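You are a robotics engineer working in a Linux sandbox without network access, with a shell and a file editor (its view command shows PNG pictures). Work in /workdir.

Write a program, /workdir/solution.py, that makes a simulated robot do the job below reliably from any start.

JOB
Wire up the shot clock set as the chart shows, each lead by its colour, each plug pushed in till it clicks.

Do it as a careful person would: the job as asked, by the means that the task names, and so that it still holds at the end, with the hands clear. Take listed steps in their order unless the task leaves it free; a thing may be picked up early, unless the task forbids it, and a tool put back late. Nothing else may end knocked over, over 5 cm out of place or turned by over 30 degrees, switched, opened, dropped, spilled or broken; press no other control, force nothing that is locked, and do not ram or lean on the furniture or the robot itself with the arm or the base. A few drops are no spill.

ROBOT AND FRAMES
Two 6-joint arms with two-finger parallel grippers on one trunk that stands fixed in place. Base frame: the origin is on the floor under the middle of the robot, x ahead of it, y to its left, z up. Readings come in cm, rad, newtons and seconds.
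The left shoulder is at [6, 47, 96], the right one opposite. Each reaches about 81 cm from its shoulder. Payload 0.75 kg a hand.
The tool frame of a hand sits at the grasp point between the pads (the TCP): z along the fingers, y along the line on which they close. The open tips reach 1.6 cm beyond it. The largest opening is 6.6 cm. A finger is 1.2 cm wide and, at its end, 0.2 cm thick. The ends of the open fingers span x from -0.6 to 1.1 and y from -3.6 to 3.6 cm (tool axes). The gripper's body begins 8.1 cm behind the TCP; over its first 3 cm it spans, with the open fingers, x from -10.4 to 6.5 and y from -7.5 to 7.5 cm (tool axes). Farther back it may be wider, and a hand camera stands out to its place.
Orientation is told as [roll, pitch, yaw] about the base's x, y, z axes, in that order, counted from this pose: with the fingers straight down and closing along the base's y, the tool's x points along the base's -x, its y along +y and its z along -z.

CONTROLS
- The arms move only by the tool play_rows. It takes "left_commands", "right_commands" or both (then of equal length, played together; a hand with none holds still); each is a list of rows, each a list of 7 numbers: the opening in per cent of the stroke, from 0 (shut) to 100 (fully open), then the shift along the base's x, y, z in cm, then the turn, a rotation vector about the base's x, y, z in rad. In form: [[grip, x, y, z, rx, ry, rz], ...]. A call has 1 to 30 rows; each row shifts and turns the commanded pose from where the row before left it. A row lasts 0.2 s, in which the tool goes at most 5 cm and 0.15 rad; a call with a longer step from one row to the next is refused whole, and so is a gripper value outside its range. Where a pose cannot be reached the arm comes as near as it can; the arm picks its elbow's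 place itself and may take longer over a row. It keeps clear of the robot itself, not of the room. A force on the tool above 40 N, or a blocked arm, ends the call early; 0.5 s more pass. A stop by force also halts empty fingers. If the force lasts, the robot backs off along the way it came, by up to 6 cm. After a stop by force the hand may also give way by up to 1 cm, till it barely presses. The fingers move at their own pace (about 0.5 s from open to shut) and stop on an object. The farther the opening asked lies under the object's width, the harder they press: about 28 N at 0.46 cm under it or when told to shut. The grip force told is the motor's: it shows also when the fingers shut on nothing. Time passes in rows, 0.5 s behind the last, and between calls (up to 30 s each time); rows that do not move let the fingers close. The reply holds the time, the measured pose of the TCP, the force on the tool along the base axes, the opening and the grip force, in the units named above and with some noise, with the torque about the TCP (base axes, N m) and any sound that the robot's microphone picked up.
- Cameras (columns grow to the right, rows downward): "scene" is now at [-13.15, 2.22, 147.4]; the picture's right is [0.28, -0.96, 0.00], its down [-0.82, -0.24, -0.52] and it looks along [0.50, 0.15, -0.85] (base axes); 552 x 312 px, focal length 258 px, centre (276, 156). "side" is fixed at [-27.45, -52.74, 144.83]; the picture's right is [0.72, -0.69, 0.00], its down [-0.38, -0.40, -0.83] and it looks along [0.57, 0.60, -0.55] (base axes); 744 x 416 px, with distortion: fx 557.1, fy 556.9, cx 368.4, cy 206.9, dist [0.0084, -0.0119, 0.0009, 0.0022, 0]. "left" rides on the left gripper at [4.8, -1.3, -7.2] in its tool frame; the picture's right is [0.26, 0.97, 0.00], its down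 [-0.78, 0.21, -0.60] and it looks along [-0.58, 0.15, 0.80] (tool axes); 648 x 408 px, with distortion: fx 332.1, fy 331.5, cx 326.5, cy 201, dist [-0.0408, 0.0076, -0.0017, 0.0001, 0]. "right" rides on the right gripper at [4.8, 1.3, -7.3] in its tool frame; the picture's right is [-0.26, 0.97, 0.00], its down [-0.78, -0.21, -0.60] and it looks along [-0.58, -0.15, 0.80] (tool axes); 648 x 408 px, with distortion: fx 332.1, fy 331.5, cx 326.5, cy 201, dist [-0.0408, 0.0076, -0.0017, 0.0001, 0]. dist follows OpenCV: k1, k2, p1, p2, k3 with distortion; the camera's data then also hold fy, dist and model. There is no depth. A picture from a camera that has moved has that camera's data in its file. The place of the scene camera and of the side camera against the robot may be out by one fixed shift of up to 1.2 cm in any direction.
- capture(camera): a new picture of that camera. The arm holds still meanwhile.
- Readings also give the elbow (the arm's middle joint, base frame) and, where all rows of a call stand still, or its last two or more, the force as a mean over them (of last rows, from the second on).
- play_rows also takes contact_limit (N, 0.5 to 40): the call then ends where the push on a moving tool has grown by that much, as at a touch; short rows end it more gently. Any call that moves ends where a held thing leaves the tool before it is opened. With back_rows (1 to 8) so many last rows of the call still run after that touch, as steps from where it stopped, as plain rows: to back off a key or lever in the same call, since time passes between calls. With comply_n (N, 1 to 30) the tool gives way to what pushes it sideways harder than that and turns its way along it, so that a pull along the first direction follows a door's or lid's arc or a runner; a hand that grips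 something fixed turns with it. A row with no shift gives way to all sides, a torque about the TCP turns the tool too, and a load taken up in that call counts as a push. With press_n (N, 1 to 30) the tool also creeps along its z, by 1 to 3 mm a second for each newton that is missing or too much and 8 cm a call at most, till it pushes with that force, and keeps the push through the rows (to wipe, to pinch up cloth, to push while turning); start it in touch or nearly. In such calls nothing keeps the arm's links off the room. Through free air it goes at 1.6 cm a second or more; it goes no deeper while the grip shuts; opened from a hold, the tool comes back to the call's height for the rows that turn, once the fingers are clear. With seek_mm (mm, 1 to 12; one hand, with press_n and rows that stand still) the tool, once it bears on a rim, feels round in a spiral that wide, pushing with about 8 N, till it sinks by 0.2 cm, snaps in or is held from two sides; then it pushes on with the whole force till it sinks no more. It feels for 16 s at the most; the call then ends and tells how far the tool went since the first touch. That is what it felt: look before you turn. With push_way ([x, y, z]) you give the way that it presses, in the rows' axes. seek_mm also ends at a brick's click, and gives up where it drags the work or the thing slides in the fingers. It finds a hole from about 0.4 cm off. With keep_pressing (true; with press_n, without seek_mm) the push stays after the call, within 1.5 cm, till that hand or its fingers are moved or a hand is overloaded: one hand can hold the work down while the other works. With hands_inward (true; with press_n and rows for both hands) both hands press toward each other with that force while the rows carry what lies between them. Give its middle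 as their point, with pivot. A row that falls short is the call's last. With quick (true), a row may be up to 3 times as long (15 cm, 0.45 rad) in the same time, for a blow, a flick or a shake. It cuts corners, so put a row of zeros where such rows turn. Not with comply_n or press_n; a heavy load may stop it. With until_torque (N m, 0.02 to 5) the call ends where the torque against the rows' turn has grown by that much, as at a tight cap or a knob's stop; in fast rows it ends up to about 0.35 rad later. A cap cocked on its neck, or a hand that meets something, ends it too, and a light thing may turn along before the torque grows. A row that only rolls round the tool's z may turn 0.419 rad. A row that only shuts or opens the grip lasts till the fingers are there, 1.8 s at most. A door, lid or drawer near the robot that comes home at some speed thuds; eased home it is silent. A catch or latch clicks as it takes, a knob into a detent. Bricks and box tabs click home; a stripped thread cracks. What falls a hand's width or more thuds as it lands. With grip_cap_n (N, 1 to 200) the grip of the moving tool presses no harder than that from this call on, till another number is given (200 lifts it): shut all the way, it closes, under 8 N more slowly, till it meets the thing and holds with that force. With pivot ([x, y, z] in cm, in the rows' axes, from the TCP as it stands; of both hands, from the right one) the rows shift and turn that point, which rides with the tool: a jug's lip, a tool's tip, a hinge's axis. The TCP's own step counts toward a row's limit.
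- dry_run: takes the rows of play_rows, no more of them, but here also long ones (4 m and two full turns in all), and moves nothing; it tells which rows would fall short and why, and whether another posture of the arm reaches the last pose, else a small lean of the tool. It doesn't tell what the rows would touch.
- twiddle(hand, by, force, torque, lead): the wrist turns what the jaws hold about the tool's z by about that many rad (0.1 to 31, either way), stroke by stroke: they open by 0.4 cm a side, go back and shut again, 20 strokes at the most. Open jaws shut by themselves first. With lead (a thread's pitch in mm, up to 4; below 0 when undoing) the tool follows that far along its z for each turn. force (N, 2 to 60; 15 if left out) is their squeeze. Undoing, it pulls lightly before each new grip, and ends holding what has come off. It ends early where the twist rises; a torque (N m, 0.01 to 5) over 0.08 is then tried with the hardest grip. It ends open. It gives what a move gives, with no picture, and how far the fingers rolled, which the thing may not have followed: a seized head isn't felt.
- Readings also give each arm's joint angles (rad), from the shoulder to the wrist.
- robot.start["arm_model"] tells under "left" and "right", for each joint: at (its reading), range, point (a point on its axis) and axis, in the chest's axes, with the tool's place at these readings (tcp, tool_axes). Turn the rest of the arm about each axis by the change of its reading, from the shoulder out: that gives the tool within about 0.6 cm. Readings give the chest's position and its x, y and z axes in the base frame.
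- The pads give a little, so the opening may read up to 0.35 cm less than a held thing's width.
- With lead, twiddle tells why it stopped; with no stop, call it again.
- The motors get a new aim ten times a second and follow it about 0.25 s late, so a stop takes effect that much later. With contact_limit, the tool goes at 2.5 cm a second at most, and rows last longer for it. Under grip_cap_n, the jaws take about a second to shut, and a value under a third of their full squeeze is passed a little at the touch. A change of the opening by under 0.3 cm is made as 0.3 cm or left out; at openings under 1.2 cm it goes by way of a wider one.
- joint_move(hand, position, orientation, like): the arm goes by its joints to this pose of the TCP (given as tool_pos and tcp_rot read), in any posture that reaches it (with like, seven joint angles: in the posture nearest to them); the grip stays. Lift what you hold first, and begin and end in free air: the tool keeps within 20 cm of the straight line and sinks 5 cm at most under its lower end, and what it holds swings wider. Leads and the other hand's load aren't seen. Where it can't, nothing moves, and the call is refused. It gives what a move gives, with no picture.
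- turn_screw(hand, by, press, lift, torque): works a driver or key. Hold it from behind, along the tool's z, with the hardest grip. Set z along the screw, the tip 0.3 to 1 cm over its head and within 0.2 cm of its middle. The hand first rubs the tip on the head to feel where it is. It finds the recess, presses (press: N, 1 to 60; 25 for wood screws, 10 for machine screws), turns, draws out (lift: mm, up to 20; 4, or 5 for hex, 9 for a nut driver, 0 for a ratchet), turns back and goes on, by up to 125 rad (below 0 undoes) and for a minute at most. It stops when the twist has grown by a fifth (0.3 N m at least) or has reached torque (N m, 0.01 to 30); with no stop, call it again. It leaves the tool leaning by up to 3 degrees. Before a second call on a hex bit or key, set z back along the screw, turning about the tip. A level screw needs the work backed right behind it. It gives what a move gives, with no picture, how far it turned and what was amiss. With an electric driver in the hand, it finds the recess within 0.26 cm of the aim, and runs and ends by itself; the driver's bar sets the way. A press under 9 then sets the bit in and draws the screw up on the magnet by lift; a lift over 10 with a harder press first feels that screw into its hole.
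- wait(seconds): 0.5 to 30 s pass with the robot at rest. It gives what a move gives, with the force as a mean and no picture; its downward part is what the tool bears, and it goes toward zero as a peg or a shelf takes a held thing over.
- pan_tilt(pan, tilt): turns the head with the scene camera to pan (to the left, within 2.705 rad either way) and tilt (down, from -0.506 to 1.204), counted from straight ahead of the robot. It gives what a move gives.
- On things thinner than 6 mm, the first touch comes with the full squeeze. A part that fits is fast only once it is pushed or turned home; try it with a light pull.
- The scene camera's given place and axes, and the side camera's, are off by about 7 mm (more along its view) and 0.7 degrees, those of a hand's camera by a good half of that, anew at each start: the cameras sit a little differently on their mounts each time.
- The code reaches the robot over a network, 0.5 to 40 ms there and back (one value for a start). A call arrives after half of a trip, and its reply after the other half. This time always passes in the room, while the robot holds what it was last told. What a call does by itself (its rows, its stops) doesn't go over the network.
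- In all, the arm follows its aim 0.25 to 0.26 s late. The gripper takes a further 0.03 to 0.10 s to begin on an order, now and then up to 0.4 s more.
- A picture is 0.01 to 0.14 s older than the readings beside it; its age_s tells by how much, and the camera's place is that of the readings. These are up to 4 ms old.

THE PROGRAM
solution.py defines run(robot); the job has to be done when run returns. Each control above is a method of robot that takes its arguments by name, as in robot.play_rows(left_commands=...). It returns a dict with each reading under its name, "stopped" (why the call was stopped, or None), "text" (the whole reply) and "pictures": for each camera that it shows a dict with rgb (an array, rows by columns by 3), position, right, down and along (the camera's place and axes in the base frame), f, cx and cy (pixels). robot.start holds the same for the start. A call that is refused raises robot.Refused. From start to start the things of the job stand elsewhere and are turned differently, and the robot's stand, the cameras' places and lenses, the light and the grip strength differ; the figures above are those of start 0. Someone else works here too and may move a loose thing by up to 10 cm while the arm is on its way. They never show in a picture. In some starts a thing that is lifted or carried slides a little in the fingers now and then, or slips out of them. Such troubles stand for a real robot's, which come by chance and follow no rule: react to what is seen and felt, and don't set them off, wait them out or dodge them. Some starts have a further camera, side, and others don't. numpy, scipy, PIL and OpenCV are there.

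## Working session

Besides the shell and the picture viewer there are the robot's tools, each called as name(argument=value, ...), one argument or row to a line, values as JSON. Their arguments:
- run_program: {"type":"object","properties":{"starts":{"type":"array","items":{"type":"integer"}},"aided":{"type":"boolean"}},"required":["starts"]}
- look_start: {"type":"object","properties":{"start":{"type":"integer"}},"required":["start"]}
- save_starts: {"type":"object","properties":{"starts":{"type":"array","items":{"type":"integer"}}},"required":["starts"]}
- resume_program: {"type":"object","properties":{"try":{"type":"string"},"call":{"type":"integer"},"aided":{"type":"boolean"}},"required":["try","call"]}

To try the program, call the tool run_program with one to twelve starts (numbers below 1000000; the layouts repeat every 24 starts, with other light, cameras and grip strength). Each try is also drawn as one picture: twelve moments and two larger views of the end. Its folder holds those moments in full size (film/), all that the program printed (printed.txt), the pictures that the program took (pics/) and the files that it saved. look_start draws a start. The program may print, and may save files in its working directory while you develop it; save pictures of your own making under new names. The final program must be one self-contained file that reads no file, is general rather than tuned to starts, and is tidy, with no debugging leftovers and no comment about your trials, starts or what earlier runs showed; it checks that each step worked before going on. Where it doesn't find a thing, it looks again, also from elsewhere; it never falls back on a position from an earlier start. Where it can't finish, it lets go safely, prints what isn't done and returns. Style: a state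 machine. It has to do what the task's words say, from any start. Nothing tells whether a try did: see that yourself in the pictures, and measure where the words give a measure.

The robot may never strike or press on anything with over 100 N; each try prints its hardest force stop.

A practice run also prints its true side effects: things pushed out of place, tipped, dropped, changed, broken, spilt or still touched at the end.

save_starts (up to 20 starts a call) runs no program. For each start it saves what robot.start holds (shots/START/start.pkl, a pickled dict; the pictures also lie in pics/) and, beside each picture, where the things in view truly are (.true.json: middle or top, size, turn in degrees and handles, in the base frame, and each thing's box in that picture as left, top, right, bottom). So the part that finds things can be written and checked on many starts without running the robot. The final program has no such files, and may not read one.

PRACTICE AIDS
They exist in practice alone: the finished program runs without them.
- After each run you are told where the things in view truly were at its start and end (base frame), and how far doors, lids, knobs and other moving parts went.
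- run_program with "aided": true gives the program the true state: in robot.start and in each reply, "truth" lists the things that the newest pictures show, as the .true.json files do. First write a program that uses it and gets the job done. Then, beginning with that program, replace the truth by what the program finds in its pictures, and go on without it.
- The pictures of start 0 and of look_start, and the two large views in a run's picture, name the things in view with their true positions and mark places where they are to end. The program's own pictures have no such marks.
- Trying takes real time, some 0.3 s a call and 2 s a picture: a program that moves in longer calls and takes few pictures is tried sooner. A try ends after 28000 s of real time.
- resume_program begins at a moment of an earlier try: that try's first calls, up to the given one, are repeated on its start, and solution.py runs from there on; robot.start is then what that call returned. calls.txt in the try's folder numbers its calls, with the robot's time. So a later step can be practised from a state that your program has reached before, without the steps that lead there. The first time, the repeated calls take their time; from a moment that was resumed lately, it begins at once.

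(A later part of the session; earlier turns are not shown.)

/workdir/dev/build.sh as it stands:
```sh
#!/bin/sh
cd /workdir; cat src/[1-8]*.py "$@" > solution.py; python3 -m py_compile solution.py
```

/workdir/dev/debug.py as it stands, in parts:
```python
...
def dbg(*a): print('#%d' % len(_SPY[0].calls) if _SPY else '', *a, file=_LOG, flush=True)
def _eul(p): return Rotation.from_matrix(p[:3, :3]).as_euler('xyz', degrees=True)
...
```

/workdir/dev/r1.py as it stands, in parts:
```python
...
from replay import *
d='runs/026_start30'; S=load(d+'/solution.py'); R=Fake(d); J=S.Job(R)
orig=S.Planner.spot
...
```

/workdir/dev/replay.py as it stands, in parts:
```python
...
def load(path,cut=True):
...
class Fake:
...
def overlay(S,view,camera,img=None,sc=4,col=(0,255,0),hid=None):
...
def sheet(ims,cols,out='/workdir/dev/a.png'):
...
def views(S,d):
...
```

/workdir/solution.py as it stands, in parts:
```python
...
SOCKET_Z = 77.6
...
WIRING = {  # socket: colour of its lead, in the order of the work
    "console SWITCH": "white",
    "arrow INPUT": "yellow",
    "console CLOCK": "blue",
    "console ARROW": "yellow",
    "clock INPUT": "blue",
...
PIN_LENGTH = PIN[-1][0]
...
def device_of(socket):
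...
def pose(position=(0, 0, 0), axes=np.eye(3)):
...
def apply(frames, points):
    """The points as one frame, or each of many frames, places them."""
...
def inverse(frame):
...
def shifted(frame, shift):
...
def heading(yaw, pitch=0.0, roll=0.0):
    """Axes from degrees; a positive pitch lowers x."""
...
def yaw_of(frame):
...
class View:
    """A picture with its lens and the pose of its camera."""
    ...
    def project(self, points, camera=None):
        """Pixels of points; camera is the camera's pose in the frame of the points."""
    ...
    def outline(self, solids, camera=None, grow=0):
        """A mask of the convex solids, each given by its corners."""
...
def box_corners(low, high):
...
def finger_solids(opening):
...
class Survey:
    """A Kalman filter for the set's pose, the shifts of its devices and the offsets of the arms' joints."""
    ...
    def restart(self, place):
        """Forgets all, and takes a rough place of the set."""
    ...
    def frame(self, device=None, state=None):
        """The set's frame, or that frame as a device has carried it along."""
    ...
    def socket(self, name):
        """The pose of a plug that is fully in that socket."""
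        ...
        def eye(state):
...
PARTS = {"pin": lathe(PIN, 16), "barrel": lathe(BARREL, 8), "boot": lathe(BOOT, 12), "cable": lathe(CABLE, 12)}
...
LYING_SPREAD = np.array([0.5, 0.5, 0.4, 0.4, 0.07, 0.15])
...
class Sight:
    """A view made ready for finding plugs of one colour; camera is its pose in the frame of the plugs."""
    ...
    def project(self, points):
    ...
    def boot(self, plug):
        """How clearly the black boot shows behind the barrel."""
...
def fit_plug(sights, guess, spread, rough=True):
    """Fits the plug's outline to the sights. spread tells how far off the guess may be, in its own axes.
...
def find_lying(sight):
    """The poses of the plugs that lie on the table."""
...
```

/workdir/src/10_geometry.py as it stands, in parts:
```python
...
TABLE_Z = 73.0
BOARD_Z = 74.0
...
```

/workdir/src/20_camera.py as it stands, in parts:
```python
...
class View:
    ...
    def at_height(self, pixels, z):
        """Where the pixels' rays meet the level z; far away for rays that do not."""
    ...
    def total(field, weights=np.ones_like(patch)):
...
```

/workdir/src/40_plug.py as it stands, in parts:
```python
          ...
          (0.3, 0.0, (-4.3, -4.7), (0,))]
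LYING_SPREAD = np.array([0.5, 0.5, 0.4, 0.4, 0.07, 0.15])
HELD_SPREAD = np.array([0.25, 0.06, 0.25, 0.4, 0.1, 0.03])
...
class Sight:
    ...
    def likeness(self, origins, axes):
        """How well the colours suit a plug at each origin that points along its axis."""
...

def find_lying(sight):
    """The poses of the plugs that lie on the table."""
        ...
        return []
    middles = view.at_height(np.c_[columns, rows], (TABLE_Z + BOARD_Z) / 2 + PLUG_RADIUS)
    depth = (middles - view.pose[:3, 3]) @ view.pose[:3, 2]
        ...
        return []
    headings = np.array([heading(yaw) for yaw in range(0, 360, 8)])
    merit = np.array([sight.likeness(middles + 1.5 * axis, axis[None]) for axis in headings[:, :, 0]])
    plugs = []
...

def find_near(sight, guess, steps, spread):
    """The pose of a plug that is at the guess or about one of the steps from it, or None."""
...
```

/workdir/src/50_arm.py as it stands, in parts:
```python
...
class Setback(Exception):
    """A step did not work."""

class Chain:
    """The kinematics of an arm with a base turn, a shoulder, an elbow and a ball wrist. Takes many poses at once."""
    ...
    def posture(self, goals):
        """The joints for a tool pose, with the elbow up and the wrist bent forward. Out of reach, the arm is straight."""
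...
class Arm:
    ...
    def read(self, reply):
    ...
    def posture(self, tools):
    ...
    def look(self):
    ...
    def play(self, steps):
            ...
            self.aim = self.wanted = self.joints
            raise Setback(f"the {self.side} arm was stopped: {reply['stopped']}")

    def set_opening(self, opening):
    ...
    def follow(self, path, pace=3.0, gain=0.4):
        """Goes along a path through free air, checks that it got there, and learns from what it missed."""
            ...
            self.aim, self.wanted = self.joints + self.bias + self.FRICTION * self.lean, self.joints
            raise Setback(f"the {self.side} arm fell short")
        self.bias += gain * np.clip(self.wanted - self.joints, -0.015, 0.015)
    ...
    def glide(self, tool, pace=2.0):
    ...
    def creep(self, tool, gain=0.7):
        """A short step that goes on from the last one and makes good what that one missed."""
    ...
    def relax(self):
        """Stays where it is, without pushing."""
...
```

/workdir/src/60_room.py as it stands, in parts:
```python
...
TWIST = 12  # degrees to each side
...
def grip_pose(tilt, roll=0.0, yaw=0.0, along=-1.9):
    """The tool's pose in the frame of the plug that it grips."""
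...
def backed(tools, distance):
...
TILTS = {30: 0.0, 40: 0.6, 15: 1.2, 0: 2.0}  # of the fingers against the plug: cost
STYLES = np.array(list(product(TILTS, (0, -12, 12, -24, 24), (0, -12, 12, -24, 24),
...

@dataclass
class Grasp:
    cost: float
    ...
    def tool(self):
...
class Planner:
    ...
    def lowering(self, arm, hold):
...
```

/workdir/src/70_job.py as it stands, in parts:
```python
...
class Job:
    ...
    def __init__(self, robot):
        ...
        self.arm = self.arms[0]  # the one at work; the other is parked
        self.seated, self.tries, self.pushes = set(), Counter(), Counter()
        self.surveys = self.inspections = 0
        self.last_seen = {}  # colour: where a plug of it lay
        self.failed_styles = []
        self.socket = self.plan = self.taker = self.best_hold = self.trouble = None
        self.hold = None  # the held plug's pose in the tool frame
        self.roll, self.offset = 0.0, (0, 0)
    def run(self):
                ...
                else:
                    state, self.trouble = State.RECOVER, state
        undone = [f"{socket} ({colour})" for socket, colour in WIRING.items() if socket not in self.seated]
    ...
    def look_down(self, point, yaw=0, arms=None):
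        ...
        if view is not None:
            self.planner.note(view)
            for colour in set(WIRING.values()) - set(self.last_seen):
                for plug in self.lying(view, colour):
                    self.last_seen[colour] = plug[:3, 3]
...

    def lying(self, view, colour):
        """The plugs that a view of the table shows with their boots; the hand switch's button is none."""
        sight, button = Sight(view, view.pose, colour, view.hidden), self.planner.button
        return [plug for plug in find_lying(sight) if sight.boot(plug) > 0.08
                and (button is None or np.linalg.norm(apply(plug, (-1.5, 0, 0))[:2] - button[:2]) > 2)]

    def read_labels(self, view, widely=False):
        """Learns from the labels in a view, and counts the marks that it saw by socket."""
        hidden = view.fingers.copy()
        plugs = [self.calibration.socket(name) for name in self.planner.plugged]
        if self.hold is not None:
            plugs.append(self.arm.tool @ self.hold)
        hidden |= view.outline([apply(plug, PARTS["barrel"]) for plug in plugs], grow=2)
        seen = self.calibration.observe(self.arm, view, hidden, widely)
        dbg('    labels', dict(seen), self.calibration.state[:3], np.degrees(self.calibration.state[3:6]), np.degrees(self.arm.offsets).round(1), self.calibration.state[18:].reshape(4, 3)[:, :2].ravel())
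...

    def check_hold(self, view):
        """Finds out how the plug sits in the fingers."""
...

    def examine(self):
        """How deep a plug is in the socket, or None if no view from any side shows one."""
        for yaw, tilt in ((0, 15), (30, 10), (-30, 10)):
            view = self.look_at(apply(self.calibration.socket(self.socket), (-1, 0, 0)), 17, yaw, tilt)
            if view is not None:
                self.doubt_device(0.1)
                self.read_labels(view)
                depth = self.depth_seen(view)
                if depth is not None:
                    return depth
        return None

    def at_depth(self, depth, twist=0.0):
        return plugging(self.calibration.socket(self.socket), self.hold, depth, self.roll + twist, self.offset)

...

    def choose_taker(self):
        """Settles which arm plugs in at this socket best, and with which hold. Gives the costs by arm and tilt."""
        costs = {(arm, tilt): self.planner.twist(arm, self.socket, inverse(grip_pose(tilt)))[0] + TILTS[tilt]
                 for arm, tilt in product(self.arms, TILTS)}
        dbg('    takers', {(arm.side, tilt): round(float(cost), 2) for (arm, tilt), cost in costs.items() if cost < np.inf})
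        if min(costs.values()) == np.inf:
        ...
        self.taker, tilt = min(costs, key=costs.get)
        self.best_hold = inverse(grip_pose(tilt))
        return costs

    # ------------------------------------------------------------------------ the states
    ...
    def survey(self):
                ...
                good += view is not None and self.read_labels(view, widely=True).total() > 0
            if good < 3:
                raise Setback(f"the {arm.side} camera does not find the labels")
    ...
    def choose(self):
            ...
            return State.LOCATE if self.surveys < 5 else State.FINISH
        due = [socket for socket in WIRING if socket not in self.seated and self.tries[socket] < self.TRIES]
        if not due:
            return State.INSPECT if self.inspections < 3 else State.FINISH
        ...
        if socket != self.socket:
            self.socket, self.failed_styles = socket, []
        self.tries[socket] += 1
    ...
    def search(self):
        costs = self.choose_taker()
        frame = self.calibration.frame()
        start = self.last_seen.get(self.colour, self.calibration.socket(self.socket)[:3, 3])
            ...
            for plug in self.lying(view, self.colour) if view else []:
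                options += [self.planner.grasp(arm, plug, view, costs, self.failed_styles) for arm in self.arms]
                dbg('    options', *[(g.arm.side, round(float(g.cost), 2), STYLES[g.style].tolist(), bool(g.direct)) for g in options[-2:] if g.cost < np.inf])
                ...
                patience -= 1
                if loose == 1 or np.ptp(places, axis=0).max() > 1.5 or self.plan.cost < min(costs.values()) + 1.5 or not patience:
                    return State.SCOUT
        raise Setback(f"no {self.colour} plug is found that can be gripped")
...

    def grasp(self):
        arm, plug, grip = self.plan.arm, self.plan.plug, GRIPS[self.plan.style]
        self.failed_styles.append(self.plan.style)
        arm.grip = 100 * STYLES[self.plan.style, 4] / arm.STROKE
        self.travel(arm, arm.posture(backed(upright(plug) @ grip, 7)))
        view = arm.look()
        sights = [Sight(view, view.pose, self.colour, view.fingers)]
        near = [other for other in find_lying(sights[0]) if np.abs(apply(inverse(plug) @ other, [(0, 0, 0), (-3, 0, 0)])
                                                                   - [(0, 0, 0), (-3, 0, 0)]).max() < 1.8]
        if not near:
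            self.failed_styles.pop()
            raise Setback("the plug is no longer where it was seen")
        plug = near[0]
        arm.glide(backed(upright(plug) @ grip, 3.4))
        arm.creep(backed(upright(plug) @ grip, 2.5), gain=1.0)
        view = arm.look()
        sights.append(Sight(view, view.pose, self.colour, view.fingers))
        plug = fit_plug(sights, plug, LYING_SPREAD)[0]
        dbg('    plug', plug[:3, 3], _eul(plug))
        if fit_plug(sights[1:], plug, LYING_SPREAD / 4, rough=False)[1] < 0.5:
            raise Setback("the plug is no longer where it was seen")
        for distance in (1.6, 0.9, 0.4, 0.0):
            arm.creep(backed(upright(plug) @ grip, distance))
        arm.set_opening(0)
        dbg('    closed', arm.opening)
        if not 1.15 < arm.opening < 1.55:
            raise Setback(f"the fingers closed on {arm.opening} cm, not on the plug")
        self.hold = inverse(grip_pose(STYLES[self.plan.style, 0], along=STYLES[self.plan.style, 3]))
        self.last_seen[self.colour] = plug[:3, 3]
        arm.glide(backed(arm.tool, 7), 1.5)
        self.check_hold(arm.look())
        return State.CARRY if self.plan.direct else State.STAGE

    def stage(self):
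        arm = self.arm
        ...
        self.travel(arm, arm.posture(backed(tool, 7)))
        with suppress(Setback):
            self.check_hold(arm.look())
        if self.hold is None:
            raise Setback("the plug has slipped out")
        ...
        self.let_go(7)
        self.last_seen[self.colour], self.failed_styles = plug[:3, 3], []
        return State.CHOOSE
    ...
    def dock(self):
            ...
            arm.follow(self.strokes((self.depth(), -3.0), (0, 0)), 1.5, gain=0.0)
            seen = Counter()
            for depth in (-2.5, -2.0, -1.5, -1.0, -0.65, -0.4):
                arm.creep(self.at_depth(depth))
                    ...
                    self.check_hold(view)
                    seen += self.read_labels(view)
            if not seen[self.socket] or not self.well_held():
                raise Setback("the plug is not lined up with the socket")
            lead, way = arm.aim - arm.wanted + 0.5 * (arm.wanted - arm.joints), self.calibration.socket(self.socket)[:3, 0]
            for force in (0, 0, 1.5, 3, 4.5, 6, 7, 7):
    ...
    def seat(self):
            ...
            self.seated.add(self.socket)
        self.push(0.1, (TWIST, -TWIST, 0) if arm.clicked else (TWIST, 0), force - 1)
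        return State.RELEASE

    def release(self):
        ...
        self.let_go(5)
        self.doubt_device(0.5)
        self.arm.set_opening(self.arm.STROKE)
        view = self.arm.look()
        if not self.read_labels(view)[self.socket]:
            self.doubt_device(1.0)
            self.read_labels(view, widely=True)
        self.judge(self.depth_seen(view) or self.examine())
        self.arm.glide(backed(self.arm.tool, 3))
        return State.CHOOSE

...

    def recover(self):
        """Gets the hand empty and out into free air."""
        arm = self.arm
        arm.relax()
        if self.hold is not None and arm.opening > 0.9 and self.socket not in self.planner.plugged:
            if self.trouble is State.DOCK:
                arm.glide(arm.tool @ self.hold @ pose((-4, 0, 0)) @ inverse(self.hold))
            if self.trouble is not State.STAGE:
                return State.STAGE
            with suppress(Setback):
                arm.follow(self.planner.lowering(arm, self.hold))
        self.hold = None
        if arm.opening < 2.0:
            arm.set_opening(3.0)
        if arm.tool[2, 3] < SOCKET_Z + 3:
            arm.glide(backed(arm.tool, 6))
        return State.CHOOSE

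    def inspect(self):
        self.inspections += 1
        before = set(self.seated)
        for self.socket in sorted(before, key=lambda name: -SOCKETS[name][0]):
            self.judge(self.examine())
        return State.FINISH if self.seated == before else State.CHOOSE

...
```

```bash
cd /workdir; cat > dev/ed.py <<'E'
def edit(p,*pairs):
    p='/workdir/src/'+p; s=open(p).read()
    for a,b in pairs:
        assert s.count(a)==1,(p,a,s.count(a))
        s=s.replace(a,b)
    open(p,'w').write(s)
def swap(p,start,end,new):
    p='/workdir/src/'+p; s=open(p).read(); assert s.count(start)==1,(start,s.count(start)); a=s.index(start); b=s.index(end,a+1)
    open(p,'w').write(s[:a]+new+s[b:])
E
python3 - <<'E'
import sys; sys.path.insert(0,'dev')
from ed import *
edit('50_arm.py',('''class Chain:''','''class Hindrance(Setback):
    """Something held an arm back."""


class Chain:'''),
('raise Setback(f"the {self.side} arm was stopped','raise Hindrance(f"the {self.side} arm was stopped'),
('raise Setback(f"the {self.side} arm fell short','raise Hindrance(f"the {self.side} arm fell short'))
edit('60_room.py',('''@dataclass
class Grasp''','''def kinship(style):
    """How much each style of grip is like this one."""
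    return np.exp(-np.square((STYLES - STYLES[style]) / (40, 20, 20, 0.6, 1.2)).sum(1))


@dataclass
class Grasp'''))
J='70_job.py'
edit(J,
('''        self.seated, self.tries, self.pushes = set(), Counter(), Counter()
''','''        self.seated, self.tries, self.pushes = set(), Counter(), Counter()  # by socket
        self.snags = Counter()  # by colour
'''),
('''        self.failed_styles = []
        self.socket = self.plan = self.taker = self.best_hold = self.trouble = None
''','''        self.penalties = 0.0  # for each style of grip, after grips like it have failed
        self.socket = self.plan = self.costs = self.taker = self.best_hold = None
        self.trouble = None  # the state in which the last setback came, and that setback
'''),
('state, self.trouble = State.RECOVER, state','state, self.trouble = State.RECOVER, (state, setback)'),
('''            self.planner.note(view)
''','''            self.planner.note(view)
            self.planner.overviews.append(view)
'''),
('''        hidden |= view.outline([apply(plug, PARTS["barrel"]) for plug in plugs], grow=2)
''','''        hidden |= view.outline([apply(plug, PARTS[part]) for plug in plugs for part in ("barrel", "boot")], grow=2)
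        if self.hold is not None:
            hidden |= view.outline([apply(plugs[-1], PARTS["pin"])], grow=1)
'''),
('''    def check_hold(self''','''    def find_device(self, view, doubt):
        """Whether the view shows where the socket's device is, which may have moved by about so much."""
        self.doubt_device(doubt)
        for widely in (False, True):
            seen = self.read_labels(view, widely)
            if sum(count for socket, count in seen.items() if device_of(socket) == device_of(self.socket)) > 1:
                return True
        return False

    def check_hold(self'''),
('''    def choose_taker(self):
        """Settles which arm plugs in at this socket best, and with which hold. Gives the costs by arm and tilt."""
        costs = {''','''    def close_on(self, tool):
        """Brings the open fingers down round a plug and shuts them."""
        arm = self.arm
        for distance in (1.6, 0.9, 0.4, 0.0):
            arm.creep(backed(tool, distance))
            if apply(inverse(tool), arm.tool[:3, 3])[2] < -distance - 0.5:
                raise Hindrance("something is in the way of the fingers")
        arm.set_opening(0)
        dbg('    closed', arm.opening)
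        if not 1.15 < arm.opening < 1.55:
            raise Setback(f"the fingers closed on {arm.opening} cm, not on the plug")

    def sight_plug(self, plug):
        """A close look at a lying plug that was seen before, and its pose in that."""
        view = self.arm.look()
        self.planner.note(view)
        elsewhere = ~view.outline([apply(plug, box_corners((-7, -3, -1), (5, 3, 1)))])
        sight, ends = Sight(view, view.pose, self.colour, view.fingers | elsewhere), [(0, 0, 0), (-3, 0, 0)]
        for other in find_lying(sight):
            if np.abs(apply(inverse(plug) @ other, ends) - ends).max() < 2:
                return sight, other
        self.penalties += 0.5 * kinship(self.plan.style)
        raise Setback("the plug is no longer where it was seen")

    def choose_taker(self):
        """Settles the costs of plugging in at this socket by arm and tilt, and the best arm and hold for it."""
        self.costs = costs = {'''),
('''
                 for arm, tilt in product(self.arms, TILTS)}''','''
                              for arm, tilt in product(self.arms, TILTS)}'''),
('''        self.best_hold = inverse(grip_pose(tilt))
        return costs
''','''        self.best_hold = inverse(grip_pose(tilt))
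'''),
('if good < 3:','if good < 2:'),
('''        due = [socket for socket in WIRING if socket not in self.seated and self.tries[socket] < self.TRIES]
''','''        due = [socket for socket, colour in WIRING.items()
               if socket not in self.seated and self.tries[socket] < self.TRIES and self.snags[colour] < 3]
'''),
('self.socket, self.failed_styles = socket, []','self.socket, self.penalties = socket, 0.0'),
('        costs = self.choose_taker()\n','        self.choose_taker()\n'),
('view, costs, self.failed_styles) for','view, self.costs, self.penalties) for'),
('''                if loose == 1 or np.ptp(places, axis=0).max() > 1.5 or self.plan.cost < min(costs.values()) + 1.5 or not patience:
''','''                all_seen = loose == 1 or np.ptp(places, axis=0).max() > 1.5
                if all_seen or self.plan.cost < min(self.costs.values()) + 2.5 or not patience:
'''),
('self.last_seen[self.colour], self.failed_styles = plug[:3, 3], []','self.last_seen[self.colour], self.penalties = plug[:3, 3], 0.0'),
('''            seen = Counter()
''',''),
('seen += self.read_labels(view)','self.read_labels(view)'),
('''            if not seen[self.socket] or not self.well_held():
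                raise Setback("the plug is not lined up with the socket")
''','''            if not self.well_held():
                raise Setback("the plug has slid in the fingers")
'''),
('''        self.push(0.1, (TWIST, -TWIST, 0) if arm.clicked else (TWIST, 0), force - 1)
''','''        depth = self.push(0.1, (TWIST, -TWIST, 0) if arm.clicked else (TWIST, 0), force - 1)
        self.calibration.state[Survey.SHIFTS[device_of(self.socket)]][0] += max(depth - PIN_LENGTH - 0.15, 0)
'''),
('''        self.doubt_device(0.5)
        self.arm.set_opening(self.arm.STROKE)
        view = self.arm.look()
        if not self.read_labels(view)[self.socket]:
            self.doubt_device(1.0)
            self.read_labels(view, widely=True)
        self.judge(self.depth_seen(view) or self.examine())
        self.arm.glide(backed(self.arm.tool, 3))
''','''        self.arm.set_opening(self.arm.STROKE)
        view = self.arm.look()
        depth = self.depth_seen(view) if self.find_device(view, 0.4) else None
        self.arm.glide(backed(self.arm.tool, 3))
        self.judge(depth or self.examine())
'''),
('''        for distance in (1.6, 0.9, 0.4, 0.0):
            arm.creep(backed(tool(), distance))
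        arm.set_opening(0)
        if not 1.15 < arm.opening < 1.55:
            raise Setback(f"the fingers closed on {arm.opening} cm, not on the plug")
''','''        self.close_on(tool())
'''),
('''            self.judge(self.examine())
        return State.FINISH''','''            with suppress(Setback):
                self.judge(self.examine())
        return State.FINISH'''),
)
swap(J,'    def examine(self):','    def at_depth(','''    def examine(self):
        """How deep a plug is in the socket, or None if the views that show the socket show no plug."""
        shown = False
        for yaw, tilt, doubt in ((0, 15, 0.1), (30, 20, 0.3), (-30, 20, 0.6), (0, 35, 1.0)):
            view = self.look_at(apply(self.calibration.socket(self.socket), (-1, 0, 0)), 17, yaw, tilt)
            if view is not None and self.find_device(view, 0.1 if shown else doubt):
                shown, depth = True, self.depth_seen(view)
                if depth is not None:
                    return depth
        if not shown:
            raise Setback("the socket is not seen")
        return None

''')
swap(J,'    def grasp(self):','    def stage(','''    def grasp(self):
        arm = self.plan.arm
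        arm.grip = 100 * 3.0 / arm.STROKE
        for loyalty in (0.8, np.inf):  # the close view may call for a grip at other angles, once
            self.travel(arm, arm.posture(backed(self.plan.tool, 7)))
            far, plug = self.sight_plug(self.plan.plug)
            alike = np.all(STYLES[:, :3] == STYLES[self.plan.style, :3], axis=1)
            self.plan = self.planner.grasp(arm, plug, far.view, self.costs, self.penalties + np.where(alike, 0, loyalty))
            dbg('    replan', round(float(self.plan.cost), 2), STYLES[self.plan.style].tolist(), bool(self.plan.direct))
            if self.plan.cost == np.inf:
                raise Setback("there is no room to grip the plug")
            if alike[self.plan.style]:
                break
        plan = self.plan
        tilt, _, _, along, opening = STYLES[plan.style]
        self.penalties += 2.5 * kinship(plan.style)
        arm.glide(backed(plan.tool, 3.4))
        arm.creep(backed(plan.tool, 2.5), gain=1.0)
        view = arm.look()
        near = Sight(view, view.pose, self.colour, view.fingers)
        plan.plug = fit_plug([far, near], plan.plug, LYING_SPREAD)[0]
        dbg('    plug', plan.plug[:3, 3], _eul(plan.plug))
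        if fit_plug([near], plan.plug, LYING_SPREAD / 4, rough=False)[1] < 0.5:
            raise Setback("the plug is no longer where it was seen")
        self.last_seen[self.colour] = plan.plug[:3, 3]
        arm.grip = 100 * opening / arm.STROKE
        self.close_on(plan.tool)
        self.hold = inverse(grip_pose(tilt, along=along))
        arm.glide(backed(arm.tool, 7), 1.5)
        self.check_hold(arm.look())
        return State.CARRY if plan.direct else State.STAGE

''')
swap(J,'    def recover(self):','    def inspect(','''    def recover(self):
        """Gets the hand empty and out into free air."""
        arm, (state, setback) = self.arm, self.trouble
        arm.relax()
        if self.hold is not None and arm.opening < 0.9:
            self.last_seen[self.colour] = arm.tool[:3, 3]
        elif self.hold is not None and self.socket not in self.planner.plugged:
            if state is State.DOCK:
                with suppress(Setback):
                    arm.glide(arm.tool @ self.hold @ pose((-4, 0, 0)) @ inverse(self.hold))
            elif isinstance(setback, Hindrance):
                self.snags[self.colour] += 1
            if state is State.DOCK or not (state is State.STAGE or isinstance(setback, Hindrance)):
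                return State.STAGE
            self.put_back()
        self.hold = None
        if arm.opening < 2.0:
            arm.set_opening(2.4)
        if arm.tool[2, 3] < SOCKET_Z + 3:
            arm.glide(backed(arm.tool, 6))
        return State.CHOOSE

''')
edit(J,('''    def close_on(self, tool):''','''    def put_back(self):
        """Takes the held plug down to where it lay, or else straight down."""
        arm = self.arm
        try:
            if np.linalg.norm(arm.tool[:3, 3] - self.plan.tool[:3, 3]) > 8:
                self.travel(arm, arm.posture(backed(self.plan.tool, 5)))
            arm.glide(shifted(self.plan.tool, (0, 0, 0.7)))
        except Setback:
            with suppress(Setback):
                arm.follow(self.planner.lowering(arm, self.hold))

    def close_on(self, tool):'''))
E
sh dev/build.sh dev/debug.py; grep -n "failed_styles" solution.py
cat > dev/r2.py <<'E'
# old program on a recorded run; the new label reader beside it
import sys,copy,time; sys.path.insert(0,'dev')
from replay import *
d=sys.argv[1]; last=int(sys.argv[2]); S=load(d+'/solution.py'); N=load('solution.py'); R=Fake(d); J=S.Job(R); NS=N.Survey(); NJ=N.Job(R)
S._truth=lambda j:''; S._eul=lambda p:0; S.print=lambda *a:0
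orig=S.Job.read_labels
def rl(self,view,widely=False):
    if R.i>last: sys.exit()
    NJ.calibration.state=self.calibration.state.copy(); NJ.calibration.covariance=self.calibration.covariance.copy(); NJ.planner.plugged=self.planner.plugged; NJ.hold=self.hold
    a=copy.copy(self.arm); a.survey=NJ.calibration; NJ.arm=a; v=copy.copy(view); p0=view.pose; s0=self.socket and self.calibration.socket(self.socket)
    t=time.time(); new=NJ.read_labels(v,widely); t1=time.time(); old=orig(self,view,widely); t2=time.time()
    if self.socket:
        so=self.calibration.socket(self.socket); sn=NJ.calibration.socket(self.socket); eye=lambda s,p:S.apply(S.inverse(s),S.apply(p@S.inverse(self.arm.mount),(0,0,0)))
        print(R.i,self.socket,'held' if self.hold is not None else '','old',old[self.socket],old.total(),'new',new[self.socket],new.total(),'old-prior',eye(so,view.pose)-eye(s0,p0),'new-old',eye(sn,v.pose)-eye(so,view.pose),'%.2f %.2f'%(t1-t,t2-t1))
    return old
S.Job.read_labels=rl
J.run()
E
python3 dev/r2.py runs/026_start24 480 | cut -c1-150
```

```text
29 console SWITCH  old 7 17 new 7 19 old-prior [ 0.03  0.01 -0.03] new-old [ 0.01 -0.01  0.  ] 0.20 0.10
44 console SWITCH held old 4 4 new 3 3 old-prior [-0.02  0.03 -0.01] new-old [0. 0. 0.] 0.12 0.09
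51 console SWITCH held old 1 8 new 1 9 old-prior [0.02 0.03 0.01] new-old [-0.   -0.01  0.  ] 0.16 0.09
54 console SWITCH held old 1 9 new 1 11 old-prior [ 0.   -0.01 -0.02] new-old [-0.02 -0.02 -0.  ] 0.16 0.10
77 console SWITCH  old 2 17 new 2 17 old-prior [-0.13 -0.02 -0.02] new-old [ 0.  0. -0.] 0.19 0.10
112 arrow INPUT  old 6 9 new 6 9 old-prior [-0.05 -0.05 -0.01] new-old [ 0.  0. -0.] 0.13 0.08
126 arrow INPUT held old 1 1 new 1 1 old-prior [0.01 0.03 0.  ] new-old [ 0.   -0.01  0.  ] 0.09 0.07
133 arrow INPUT held old 1 1 new 1 1 old-prior [ 0.    0.02 -0.  ] new-old [ 0.   -0.01  0.  ] 0.07 0.06
136 arrow INPUT held old 1 1 new 1 1 old-prior [0.   0.   0.01] new-old [ 0. -0.  0.] 0.08 0.06
162 arrow INPUT  old 2 2 new 2 2 old-prior [-0.26 -0.02 -0.01] new-old [-0.  0. -0.] 0.09 0.06
168 console CLOCK  old 6 18 new 6 19 old-prior [-0.08  0.02  0.03] new-old [ 0. -0. -0.] 0.19 0.10
193 console CLOCK  old 6 21 new 6 22 old-prior [-0.12  0.04  0.  ] new-old [ 0. -0.  0.] 0.22 0.12
207 console CLOCK held old 1 5 new 2 7 old-prior [-0.04 -0.01  0.01] new-old [0.   0.03 0.  ] 0.14 0.09
214 console CLOCK held old 1 10 new 1 11 old-prior [-0.03  0.03 -0.01] new-old [-0.   -0.01  0.  ] 0.18 0.10
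217 console CLOCK held old 1 9 new 1 10 old-prior [-0.02 -0.01  0.01] new-old [-0.  0. -0.] 0.18 0.10
241 console CLOCK  old 2 17 new 3 19 old-prior [-0.17 -0.02  0.01] new-old [ 0.01 -0.    0.01] 0.21 0.11
247 console ARROW  old 6 24 new 6 24 old-prior [ 0.04 -0.02  0.01] new-old [ 0.  0. -0.] 0.28 0.13
261 console ARROW held old 1 6 new 1 7 old-prior [-0.05 -0.01  0.01] new-old [-0.01 -0.01  0.01] 0.15 0.10
268 console ARROW held old 0 6 new 0 9 old-prior [-0.05  0.    0.03] new-old [-0.01  0.02  0.01] 0.23 0.11
271 console ARROW held old 0 8 new 0 10 old-prior [-0.02  0.01  0.01] new-old [-0.    0.01  0.  ] 0.18 0.11
287 console ARROW  old 6 22 new 6 23 old-prior [ 0. -0.  0.] new-old [ 0.01 -0.    0.  ] 0.26 0.12
301 console ARROW held old 1 5 new 1 6 old-prior [-0.01 -0.01  0.  ] new-old [-0.01 -0.01  0.  ] 0.16 0.09
308 console ARROW held old 0 6 new 0 6 old-prior [-0.02  0.02  0.02] new-old [ 0.   -0.01 -0.  ] 0.17 0.10
311 console ARROW held old 0 8 new 0 9 old-prior [-0.03  0.03  0.02] new-old [ 0.01 -0.02 -0.01] 0.17 0.10
327 console ARROW  old 6 23 new 6 23 old-prior [-0.02 -0.    0.02] new-old [0.01 0.   0.  ] 0.26 0.12
341 console ARROW held old 1 4 new 1 5 old-prior [ 0.01 -0.01 -0.01] new-old [-0.    0.01  0.  ] 0.14 0.09
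348 console ARROW held old 0 6 new 0 8 old-prior [0.01 0.02 0.  ] new-old [-0. -0.  0.] 0.17 0.10
351 console ARROW held old 0 9 new 0 10 old-prior [-0.03  0.01 -0.  ] new-old [ 0.   -0.01 -0.01] 0.17 0.10
367 console ARROW  old 6 22 new 6 22 old-prior [ 0.02 -0.01 -0.02] new-old [0.01 0.01 0.  ] 0.25 0.12
381 console ARROW held old 1 5 new 1 5 old-prior [ 0. -0.  0.] new-old [-0. -0.  0.] 0.13 0.10
388 console ARROW held old 0 4 new 0 6 old-prior [-0.01 -0.01  0.01] new-old [-0.01  0.02  0.01] 0.17 0.10
391 console ARROW held old 0 7 new 0 9 old-prior [-0.02  0.05 -0.  ] new-old [-0.01  0.01  0.  ] 0.17 0.10
409 clock INPUT  old 6 18 new 6 20 old-prior [-0.01 -0.03  0.  ] new-old [ 0.  0. -0.] 0.21 0.11
423 clock INPUT held old 0 8 new 0 9 old-prior [-0.    0.    0.02] new-old [ 0.01 -0.03 -0.01] 0.16 0.09
430 clock INPUT held old 0 10 new 0 10 old-prior [-0.01  0.    0.01] new-old [-0. -0.  0.] 0.16 0.10
433 clock INPUT held old 0 10 new 0 13 old-prior [ 0.   -0.   -0.01] new-old [-0.01  0.02 -0.  ] 0.18 0.09
449 clock INPUT  old 6 20 new 6 22 old-prior [0. 0. 0.] new-old [ 0.  0. -0.] 0.18 0.11
463 clock INPUT held old 1 8 new 1 8 old-prior [ 0.01 -0.   -0.01] new-old [0. 0. 0.] 0.14 0.10
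470 clock INPUT held old 0 10 new 0 10 old-prior [-0.01  0.01 -0.  ] new-old [ 0. -0.  0.] 0.18 0.09
473 clock INPUT held old 0 11 new 0 12 old-prior [ 0.   -0.02 -0.01] new-old [-0.    0.01  0.  ] 0.17 0.10
```

```bash
cd /workdir; cat > dev/r3.py <<'E'
import sys,time; sys.path.insert(0,'dev')
from replay import *
S=load('solution.py'); ims=[]
for d,k,c,p,yaw,sock in (('026_start29',31,'white',(45.97,-10.21,74.78),81,'console SWITCH'),('026_start30',148,'white',(33.25,1.33,73.95),63,'console SWITCH'),('026_start29',175,'blue',(39.04,33.22,73.92),88,'console CLOCK'),('026_start29',219,'blue',(31.3,3.3,73.95),46,'console CLOCK'),('026_start30',703,'white',(37.3,-1,73.8),46,'console SWITCH'),('026_start30',1171,'yellow',(32.9,-3.7,73.8),-1,'arrow INPUT')):
    d='runs/'+d; R=Fake(d); m=pickle.load(open(d+'/views.pkl','rb'))[k]; v=S.View.__new__(S.View); v.__dict__.update(m); v.rgb=cv2.imdecode(R.calls[k-1][2]['pictures'][m['side']]['rgb'],1).astype(np.float32); v.light=v.rgb[...,1:].mean(2); v.fingers=v.outline(S.finger_solids(v.opening),v.mount,grow=2)
    J=S.Job(R); J.calibration.restart(v.frame[:2,3]); J.calibration.state[5]=np.radians(S.yaw_of(v.frame)); J.socket=sock; J.arm=J.arms[v.side=='right']; J.arm.look=lambda:v; J.choose_taker()
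    J.plan=S.Grasp(0,J.arm,None,0,True); t=time.time()
    try: si,plug=J.sight_plug(S.pose(p,S.heading(yaw)))
    except S.Setback as e: print(k,e); continue
    t1=time.time(); g=J.planner.grasp(J.arm,plug,v,J.costs,0.0); print(k,plug[:3,3],round(S.yaw_of(plug)),round(g.cost,2),S.STYLES[g.style],g.direct,round(t1-t,2),round(time.time()-t1,2))
    im=v.rgb[...,::-1].astype(np.uint8).copy(); w=S.STYLES[g.style,4]
    for sd in(-1,1): q=v.project(S.apply(g.tool,[(-.2,sd*w/2,1.6),(.8,sd*w/2,1.6)])).round().astype(int); cv2.line(im,tuple(q[0]),tuple(q[1]),(0,255,0),2)
    x,y=v.project(S.apply(plug,(-1.5,0,0))); ims.append(cv2.resize(cv2.getRectSubPix(im,(160,140),(float(x),float(y)))[::-1,::-1],None,fx=2,fy=2))
sheet(ims,3)
E
python3 dev/r3.py
```

```text
31 [ 45.94 -10.09  74.85] 83 0.69 [30.   0.   0.  -1.9  3. ] True 0.41 0.02
148 the plug is no longer where it was seen
175 [39.04 33.21 73.91] 88 8.41 [30.   0.   0.  -1.9  1.8] False 0.39 0.03
219 [31.59  3.59 73.66] 47 3.2 [30.   0.   0.  -1.1  1.8] True 0.34 0.03
703 [37.54 -0.81 73.66] 47 2.89 [ 30.  -12.    0.   -1.1   2.3] True 0.45 0.03
1171 [33.02 -3.64 73.77] -1 2.37 [ 30.  -12.    0.   -1.9   1.8] True 0.39 0.05
```

View /workdir/dev/a.png

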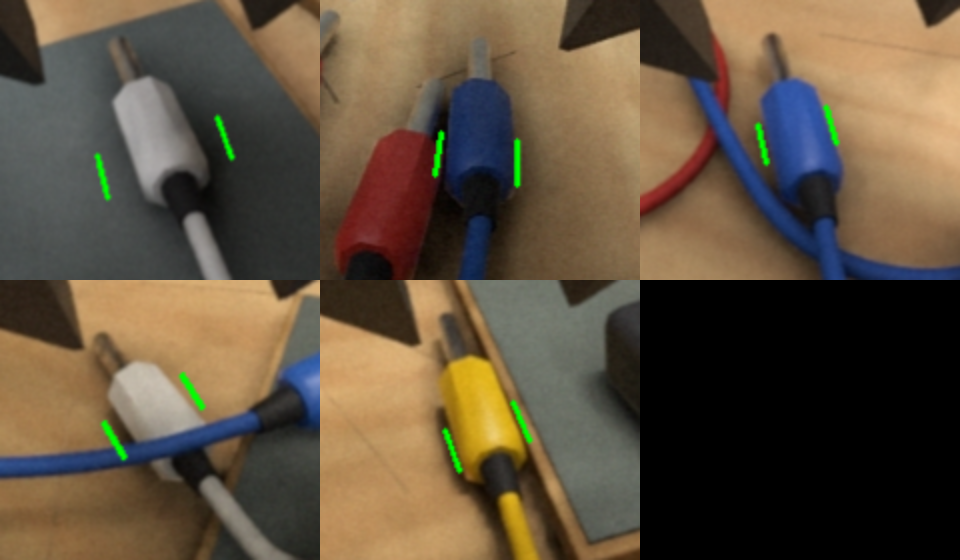

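```bash
cd /workdir; cat > dev/r4.py <<'E'
import sys,time; sys.path.insert(0,'dev')
from replay import *
S=load('solution.py'); ims=[]; S.dbg=print
d,k,c,p,yaw='runs/026_start30',148,'white',(33.25,1.33,73.95),63
v=views(S,d)[k]; plug=S.pose(p,S.heading(yaw))
si=S.Sight(v,v.pose,c,v.fingers|~v.outline([S.apply(plug,S.box_corners((-7,-3,-1),(5,3,1)))])); S.find_lying(si)
x,y=v.project(S.apply(plug,(-1.5,0,0))); cut=lambda im:cv2.resize(cv2.getRectSubPix(im,(120,120),(float(x),float(y)))[::-1,::-1],None,fx=3,fy=3)
ims+=[cut((np.dstack([si.dark,si.colour,si.colour])*255*(1-.5*si.hidden[...,None])).astype(np.uint8)),overlay(S,v,S.inverse(plug)@v.pose)]
q,sh=S.fit_plug([si],plug,S.LYING_SPREAD); print(q[:3,3],S.yaw_of(q),sh); ims.append(overlay(S,v,S.inverse(q)@v.pose))
sheet(ims,3)
E
python3 dev/r4.py
```

```text
      cand 1.31 0.56 [33.15  2.05 74.79] 79
[33.29  1.31 74.32] 66.15611374149447 0.41379310344827586
```

View /workdir/dev/a.png

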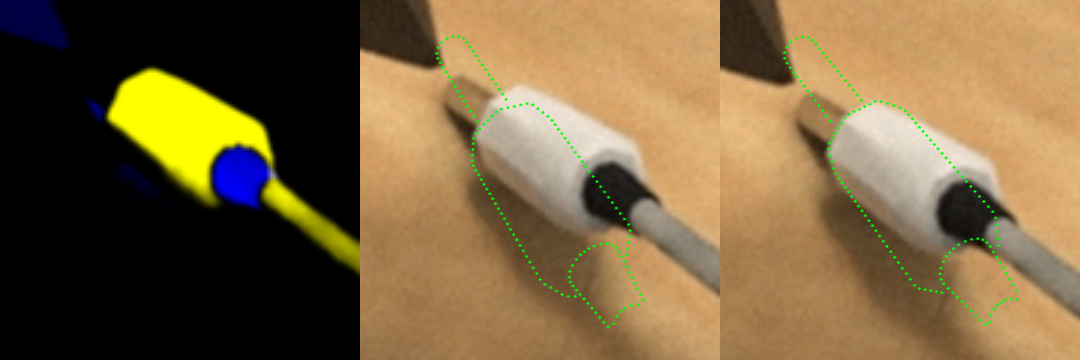

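```bash
cd /workdir; python3 - <<'E'
import sys; sys.path.insert(0,'dev')
from ed import *
swap('40_plug.py','    headings = np.array([heading(yaw)','def find_near(','''    yaws = range(0, 360, 8)
    merit = np.array([sight.likeness(middles + 1.5 * axis, axis[None]) for axis in (heading(yaw)[:, 0] for yaw in yaws)])
    plugs = []
    while merit.max() > 0.85:
        way, place = np.unravel_index(merit.argmax(), merit.shape)
        plug, share = None, 0.6
        for height, pitch in RESTS:
            middle = view.at_height(view.project(middles[place]), TABLE_Z + height)[0]
            fit = fit_plug([sight], pose(middle, heading(yaws[way], pitch)) @ pose((1.5, 0, 0)), LYING_SPREAD)
            dbg('      cand', round(merit.max(), 2), height, pitch, round(fit[1], 2), fit[0][:3, 3], _eul(fit[0]))
            if fit[1] > share:
                plug, share = fit[0], fit[1] + 0.03
            if share > 0.85 or (pitch == 0 and height > 1 and merit.max() < 1.05):
                break
        if plug is not None and all(np.linalg.norm(apply(inverse(other) @ plug, BOOT_MIDDLE) - BOOT_MIDDLE) > 0.9 for other in plugs):
            plugs.append(plug)
        merit[:, (np.abs((middles - middles[place]) @ heading(yaws[way])) < (2.2, 1.0, 9)).all(1)] = 0
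    return plugs


''')
edit('40_plug.py',('LYING_SPREAD = np.array([0.5, 0.5, 0.4, 0.4, 0.07, 0.15])','''RESTS = [(0.7, 0), (1.7, 0), (1.4, 15), (1.1, -12)]  # how a plug may lie: the height of its middle, and its pitch
BOOT_MIDDLE = (-3.5, 0, 0)
LYING_SPREAD = np.array([0.5, 0.5, 0.4, 0.4, 0.09, 0.15])'''))
E
sh dev/build.sh dev/debug.py; sed -i 's/S.dbg=print$/S.dbg=print/' dev/r4.py; sed -i "s/def dbg(\*a): pass\\\\n'/def dbg(*a): pass\\\\ndef _eul(p): return Rotation.from_matrix(p[:3,:3]).as_euler(\"xyz\",degrees=True)\\\\ndef _truth(j): return \"\"\\\\n'/" dev/replay.py; grep -n "def dbg" dev/replay.py | cut -c1-250; python3 dev/r4.py; python3 dev/r3.py; python3 dev/f1.py | cut -c1-100
```

```text
6:    if cut and '# ---- development only' in src: src=src[:src.index('# ---- development only')]+'\ndef dbg(*a): pass\ndef _eul(p): return Rotation.from_matrix(p[:3,:3]).as_euler("xyz",degrees=True)\ndef _truth(j): return ""\n'
      cand 1.31 0.7 0 0.57 [34.06  2.69 73.78] [ 0.05  0.27 80.89]
      cand 1.31 1.7 0 0.54 [33.17  2.07 74.77] [-2.14 -0.66 79.18]
      cand 1.31 1.4 15 0.42 [33.74  2.27 74.07] [ 5.25  6.94 74.86]
      cand 1.31 1.1 -12 0.53 [33.65  2.49 74.3 ] [ 6.07 -3.24 82.16]
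[33.38  1.38 74.24] 66.59098714239475 0.41025641025641024
31 [45.97 -9.93 74.77] 83 0.7 [30.   0.   0.  -1.9  3. ] True 0.25 0.02
148 the plug is no longer where it was seen
175 [39.05 33.28 73.89] 88 8.15 [30.   0.   0.  -1.5  1.8] False 0.79 0.03
219 [31.58  3.58 73.67] 47 3.2 [30.   0.   0.  -1.1  1.8] True 0.22 0.03
703 [37.5  -0.83 73.69] 47 2.9 [ 30.  -12.    0.   -1.1   2.3] True 0.79 0.03
1171 [33.03 -3.64 73.76] -1 2.37 [ 30.  -12.    0.   -1.9   1.8] True 0.28 0.04
miss 0 left yellow (38.0, 37.6, 73.7) [(array([38.46, 32.4 , 74.35]), -96), (array([36.99, 30.17, 73
false 0 left yellow [38.46 32.4  74.35] -96 boot 0.37
false 0 left yellow [36.99 30.17 73.5 ] -130 boot 0.52
miss 8 left yellow (44.1, 32.3, 73.7) []
false 10 right red [ 39.6  -11.86  74.65] -74 boot 0.65
false 12 right white [  53.69 -101.88   73.72] -74 boot 0.59
miss 17 right white (42.9, -12.8, 74.8) []
false 23 left red [51.02 36.32 73.6 ] 90 boot 0.0
miss 26 right white (41.8, -16.7, 74.8) []
false 28 right red [36.41 -7.   74.5 ] -62 boot 0.64
false 31 right white [ 39.76 -11.2   73.56] -88 boot 0.0
miss 34 right white (45.9, -12.8, 74.8) [(array([ 45.89, -16.08,  73.77]), -96)]
false 34 right white [ 45.89 -16.08  73.77] -96 boot 0.0
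123 5 8 0.2177358441054821
[0.16, 0.17, 0.17, 0.18, 0.18, 0.18, 0.2, 0.2, 0.26, 0.26, 0.26, 0.27, 0.27, 0.27, 0.27, 0.27, 0.27,
```

```bash
cd /workdir; cat > dev/r4.py <<'E'
import sys,time; sys.path.insert(0,'dev')
from replay import *
S=load('solution.py'); ims=[]
d,k,c,p,yaw='runs/026_start30',148,'white',(33.25,1.33,73.95),63
st,calls=pickle.load(open(d+'/calls.pkl','rb'))
for j in (144,148): print([ {k:v for k,v in t.items() if k!='box'} for t in calls[j-1][2]['truth'] if t['name']=='white plug'])
V=views(S,d); v=V[k]; plug=S.pose(p,S.heading(yaw))
ims.append(overlay(S,V[144],S.inverse(plug)@V[144].pose))
si=S.Sight(v,v.pose,c,v.fingers|~v.outline([S.apply(plug,S.box_corners((-7,-3,-1),(5,3,1)))])); S.find_lying(si)
for g in (S.pose((34.06,2.69,73.78),S.heading(81)),S.pose((33.17,2.07,74.77),S.heading(79))):
    q,sh=S.fit_plug([si],g,S.LYING_SPREAD); print(q[:3,3],S._eul(q),sh); ims.append(overlay(S,v,S.inverse(q)@v.pose))
q,sh=S.fit_plug([si],q,S.LYING_SPREAD*3); print(q[:3,3],S._eul(q),sh); ims.append(overlay(S,v,S.inverse(q)@v.pose))
sheet(ims,4)
E
python3 dev/r4.py
```

```text
[{'name': 'white plug', 'centre': [32.5, 0.7, 74.4], 'size': [1.4, 1.4, 7.0], 'yaw': -21.0, 'tilt': 69, 'foot_top_z': [72.4, 76.5]}]
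[{'name': 'white plug', 'centre': [32.5, 0.7, 74.4], 'size': [1.4, 1.4, 7.0], 'yaw': -21.0, 'tilt': 69, 'foot_top_z': [72.4, 76.5]}]
[33.94  2.61 73.9 ] [ 0.24  0.32 80.64] 0.5686274509803921
[33.1   2.04 74.85] [-2.48 -1.09 79.49] 0.5575221238938053
[33.58  1.9  74.33] [ 7.36  7.39 71.22] 0.5545454545454546
```

View /workdir/dev/a.png

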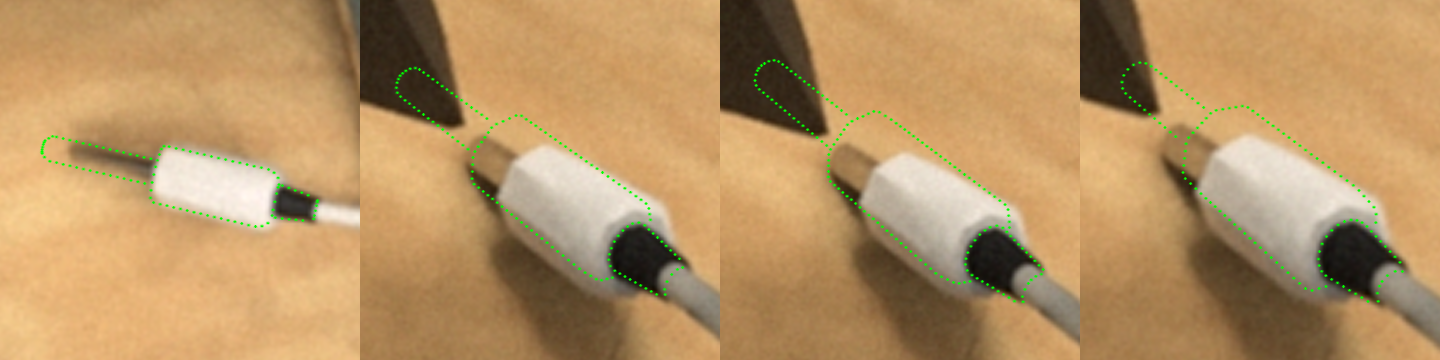

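```bash
cd /workdir; python3 - <<'E'
import sys; sys.path.insert(0,'dev')
from ed import *
swap('40_plug.py','    middles = view.at_height(np.c_[columns, rows]','def find_near(','''    pixels = np.c_[columns, rows]
    places = view.at_height(pixels, BOARD_Z)
    depth = (places - view.pose[:3, 3]) @ view.pose[:3, 2]
    radius = thickness[rows, columns] * depth / view.focal[0]
    thick = np.flatnonzero((radius > 0.4) & (radius < 1.5) & (depth < 50))
    chosen = thick[np.unique(np.round(5 * places[thick]), axis=0, return_index=True)[1][:3000]]
    if not len(chosen):
        return []
    places, middles = places[chosen], [view.at_height(pixels[chosen], TABLE_Z + height) for height, _ in RESTS]
    ways = np.array([[heading(yaw, pitch) for yaw in range(0, 360, 8)] for _, pitch in RESTS])
    merit = np.array([[sight.likeness(points + 1.5 * axis, axis[None]) for axis in axes]
                      for points, axes in zip(middles, ways[..., 0])])
    plugs = []
    while merit.max() > 0.85:
        _, way, place = np.unravel_index(merit.argmax(), merit.shape)
        here = (np.abs((places - places[place]) @ ways[0, way]) < (2.2, 1.0, 9)).all(1)
        plug, least = None, 0.6
        for rest, (_, pitch) in enumerate(RESTS):
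            local = merit[rest] * here
            way, place = np.unravel_index(local.argmax(), local.shape)
            if local.max() > 0.85 and least < 0.9:
                fit, share = fit_plug([sight], pose(middles[rest][place], ways[rest, way]) @ pose((1.5, 0, 0)), LYING_SPREAD)
                dbg('      cand', round(local.max(), 2), rest, round(share, 2), fit[:3, 3], _eul(fit))
                if share > least + 0.1 * (pitch != 0):
                    plug, least = fit, share + 0.02
        if plug is not None and all(np.linalg.norm(apply(inverse(other) @ plug, BOOT_MIDDLE) - BOOT_MIDDLE) > 0.9 for other in plugs):
            plugs.append(plug)
        merit[..., here] = 0
    return plugs


''')
edit('40_plug.py',('(1.4, 15), (1.1, -12)','(1.6, 18), (1.1, -12)'))
J='70_job.py'
edit(J,('''        self.penalties += 0.5 * kinship(self.plan.style)
''','''        self.penalties += 0.5 * kinship(self.plan.style)
        self.letdowns.append(plug)
'''),
('''        self.penalties = 0.0  # for''','''        self.letdowns = []  # poses at which a close look found no plug
        self.penalties = 0.0  # for'''),
('''                options += [self.planner.grasp(arm, plug, view, self.costs, self.penalties) for arm in self.arms]
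''','''                doubt = 3 * sum(is_near(plug, other, 1.0) for other in self.letdowns)
                options += [self.planner.grasp(arm, plug, view, self.costs, self.penalties + doubt) for arm in self.arms]
'''),
('''        sight, ends = Sight(view, view.pose, self.colour, view.fingers | elsewhere), [(0, 0, 0), (-3, 0, 0)]
''','''        sight = Sight(view, view.pose, self.colour, view.fingers | elsewhere)
'''),
('if np.abs(apply(inverse(plug) @ other, ends) - ends).max() < 2:','if is_near(plug, other, 2.0):'))
edit('40_plug.py',('''def find_lying(sight):''','''def is_near(plug, other, distance):
    """Whether both ends of two barrels are that near each other."""
    ends = [(0, 0, 0), (-3, 0, 0)]
    return np.abs(apply(inverse(plug) @ other, ends) - ends).max() < distance


def find_lying(sight):'''))
E
sh dev/build.sh dev/debug.py; python3 dev/r3.py; python3 dev/f1.py | cut -c1-150
```

```text
31 [ 45.84 -10.49  75.12] 83 0.67 [30.   0.   0.  -1.9  3. ] True 0.64 0.02
148 [32.94  0.98 74.5 ] 63 0.32 [30.   0.   0.  -1.9  3. ] True 0.76 0.03
175 [39.05 33.22 73.91] 88 8.4 [30.   0.   0.  -1.9  1.8] False 0.89 0.04
219 [31.6   3.59 73.66] 46 3.19 [30.   0.   0.  -1.1  1.8] True 1.35 0.03
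703 [37.47 -0.85 73.73] 47 2.91 [ 30.  -12.    0.   -1.1   2.3] True 0.98 0.03
1171 [33.02 -3.64 73.76] -1 2.37 [ 30.  -12.    0.   -1.9   1.8] True 1.13 0.04
false 0 left yellow [38.45 32.4  74.37] -97 boot 0.37
false 7 right red [32.62 -7.87 74.12] -97 boot 0.58
miss 8 left yellow (44.1, 32.3, 73.7) []
false 12 right white [  53.59 -101.95   73.7 ] -75 boot 0.58
miss 17 right white (42.9, -12.8, 74.8) []
miss 26 right white (41.8, -16.7, 74.8) [(array([ 44.28, -19.13,  74.28]), -90)]
false 26 right white [ 44.28 -19.13  74.28] -90 boot 0.0
false 31 right white [ 39.73 -11.13  73.66] -88 boot 0.0
false 34 right red [ 39.65 -12.07  74.55] -70 boot 0.68
125 3 6 0.5444778949022293
[0.16, 0.17, 0.17, 0.18, 0.18, 0.18, 0.2, 0.2, 0.26, 0.26, 0.26, 0.27, 0.27, 0.27, 0.27, 0.27, 0.27, 0.27, 0.27, 0.29, 0.29, 0.3, 0.3, 0.3, 0.31, 0.32
```

```bash
cd /workdir; python3 - <<'E'
import sys; sys.path.insert(0,'dev')
from ed import *
swap('70_job.py','    def lying(self','    def read_labels','''    def lying(self, view, colour):
        """The plugs that a view shows, with their boots, in front of the set; the hand switch's button is none."""
        sight, button = Sight(view, view.pose, colour, view.hidden), self.planner.button
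        plugs = []
        for plug in find_lying(sight):
            middle = apply(plug, (-1.5, 0, 0))
            x, y, _ = apply(inverse(self.calibration.frame()), middle)
            if -45 < x < 6 and abs(y) < 62 and sight.boot(plug) > 0.08 and (button is None or np.linalg.norm((middle - button)[:2]) > 2):
                plugs.append(plug)
        return plugs

''')
E
sh dev/build.sh dev/debug.py; python3 -m pyflakes solution.py 2>/dev/null | head
```

```text
(no output)
```

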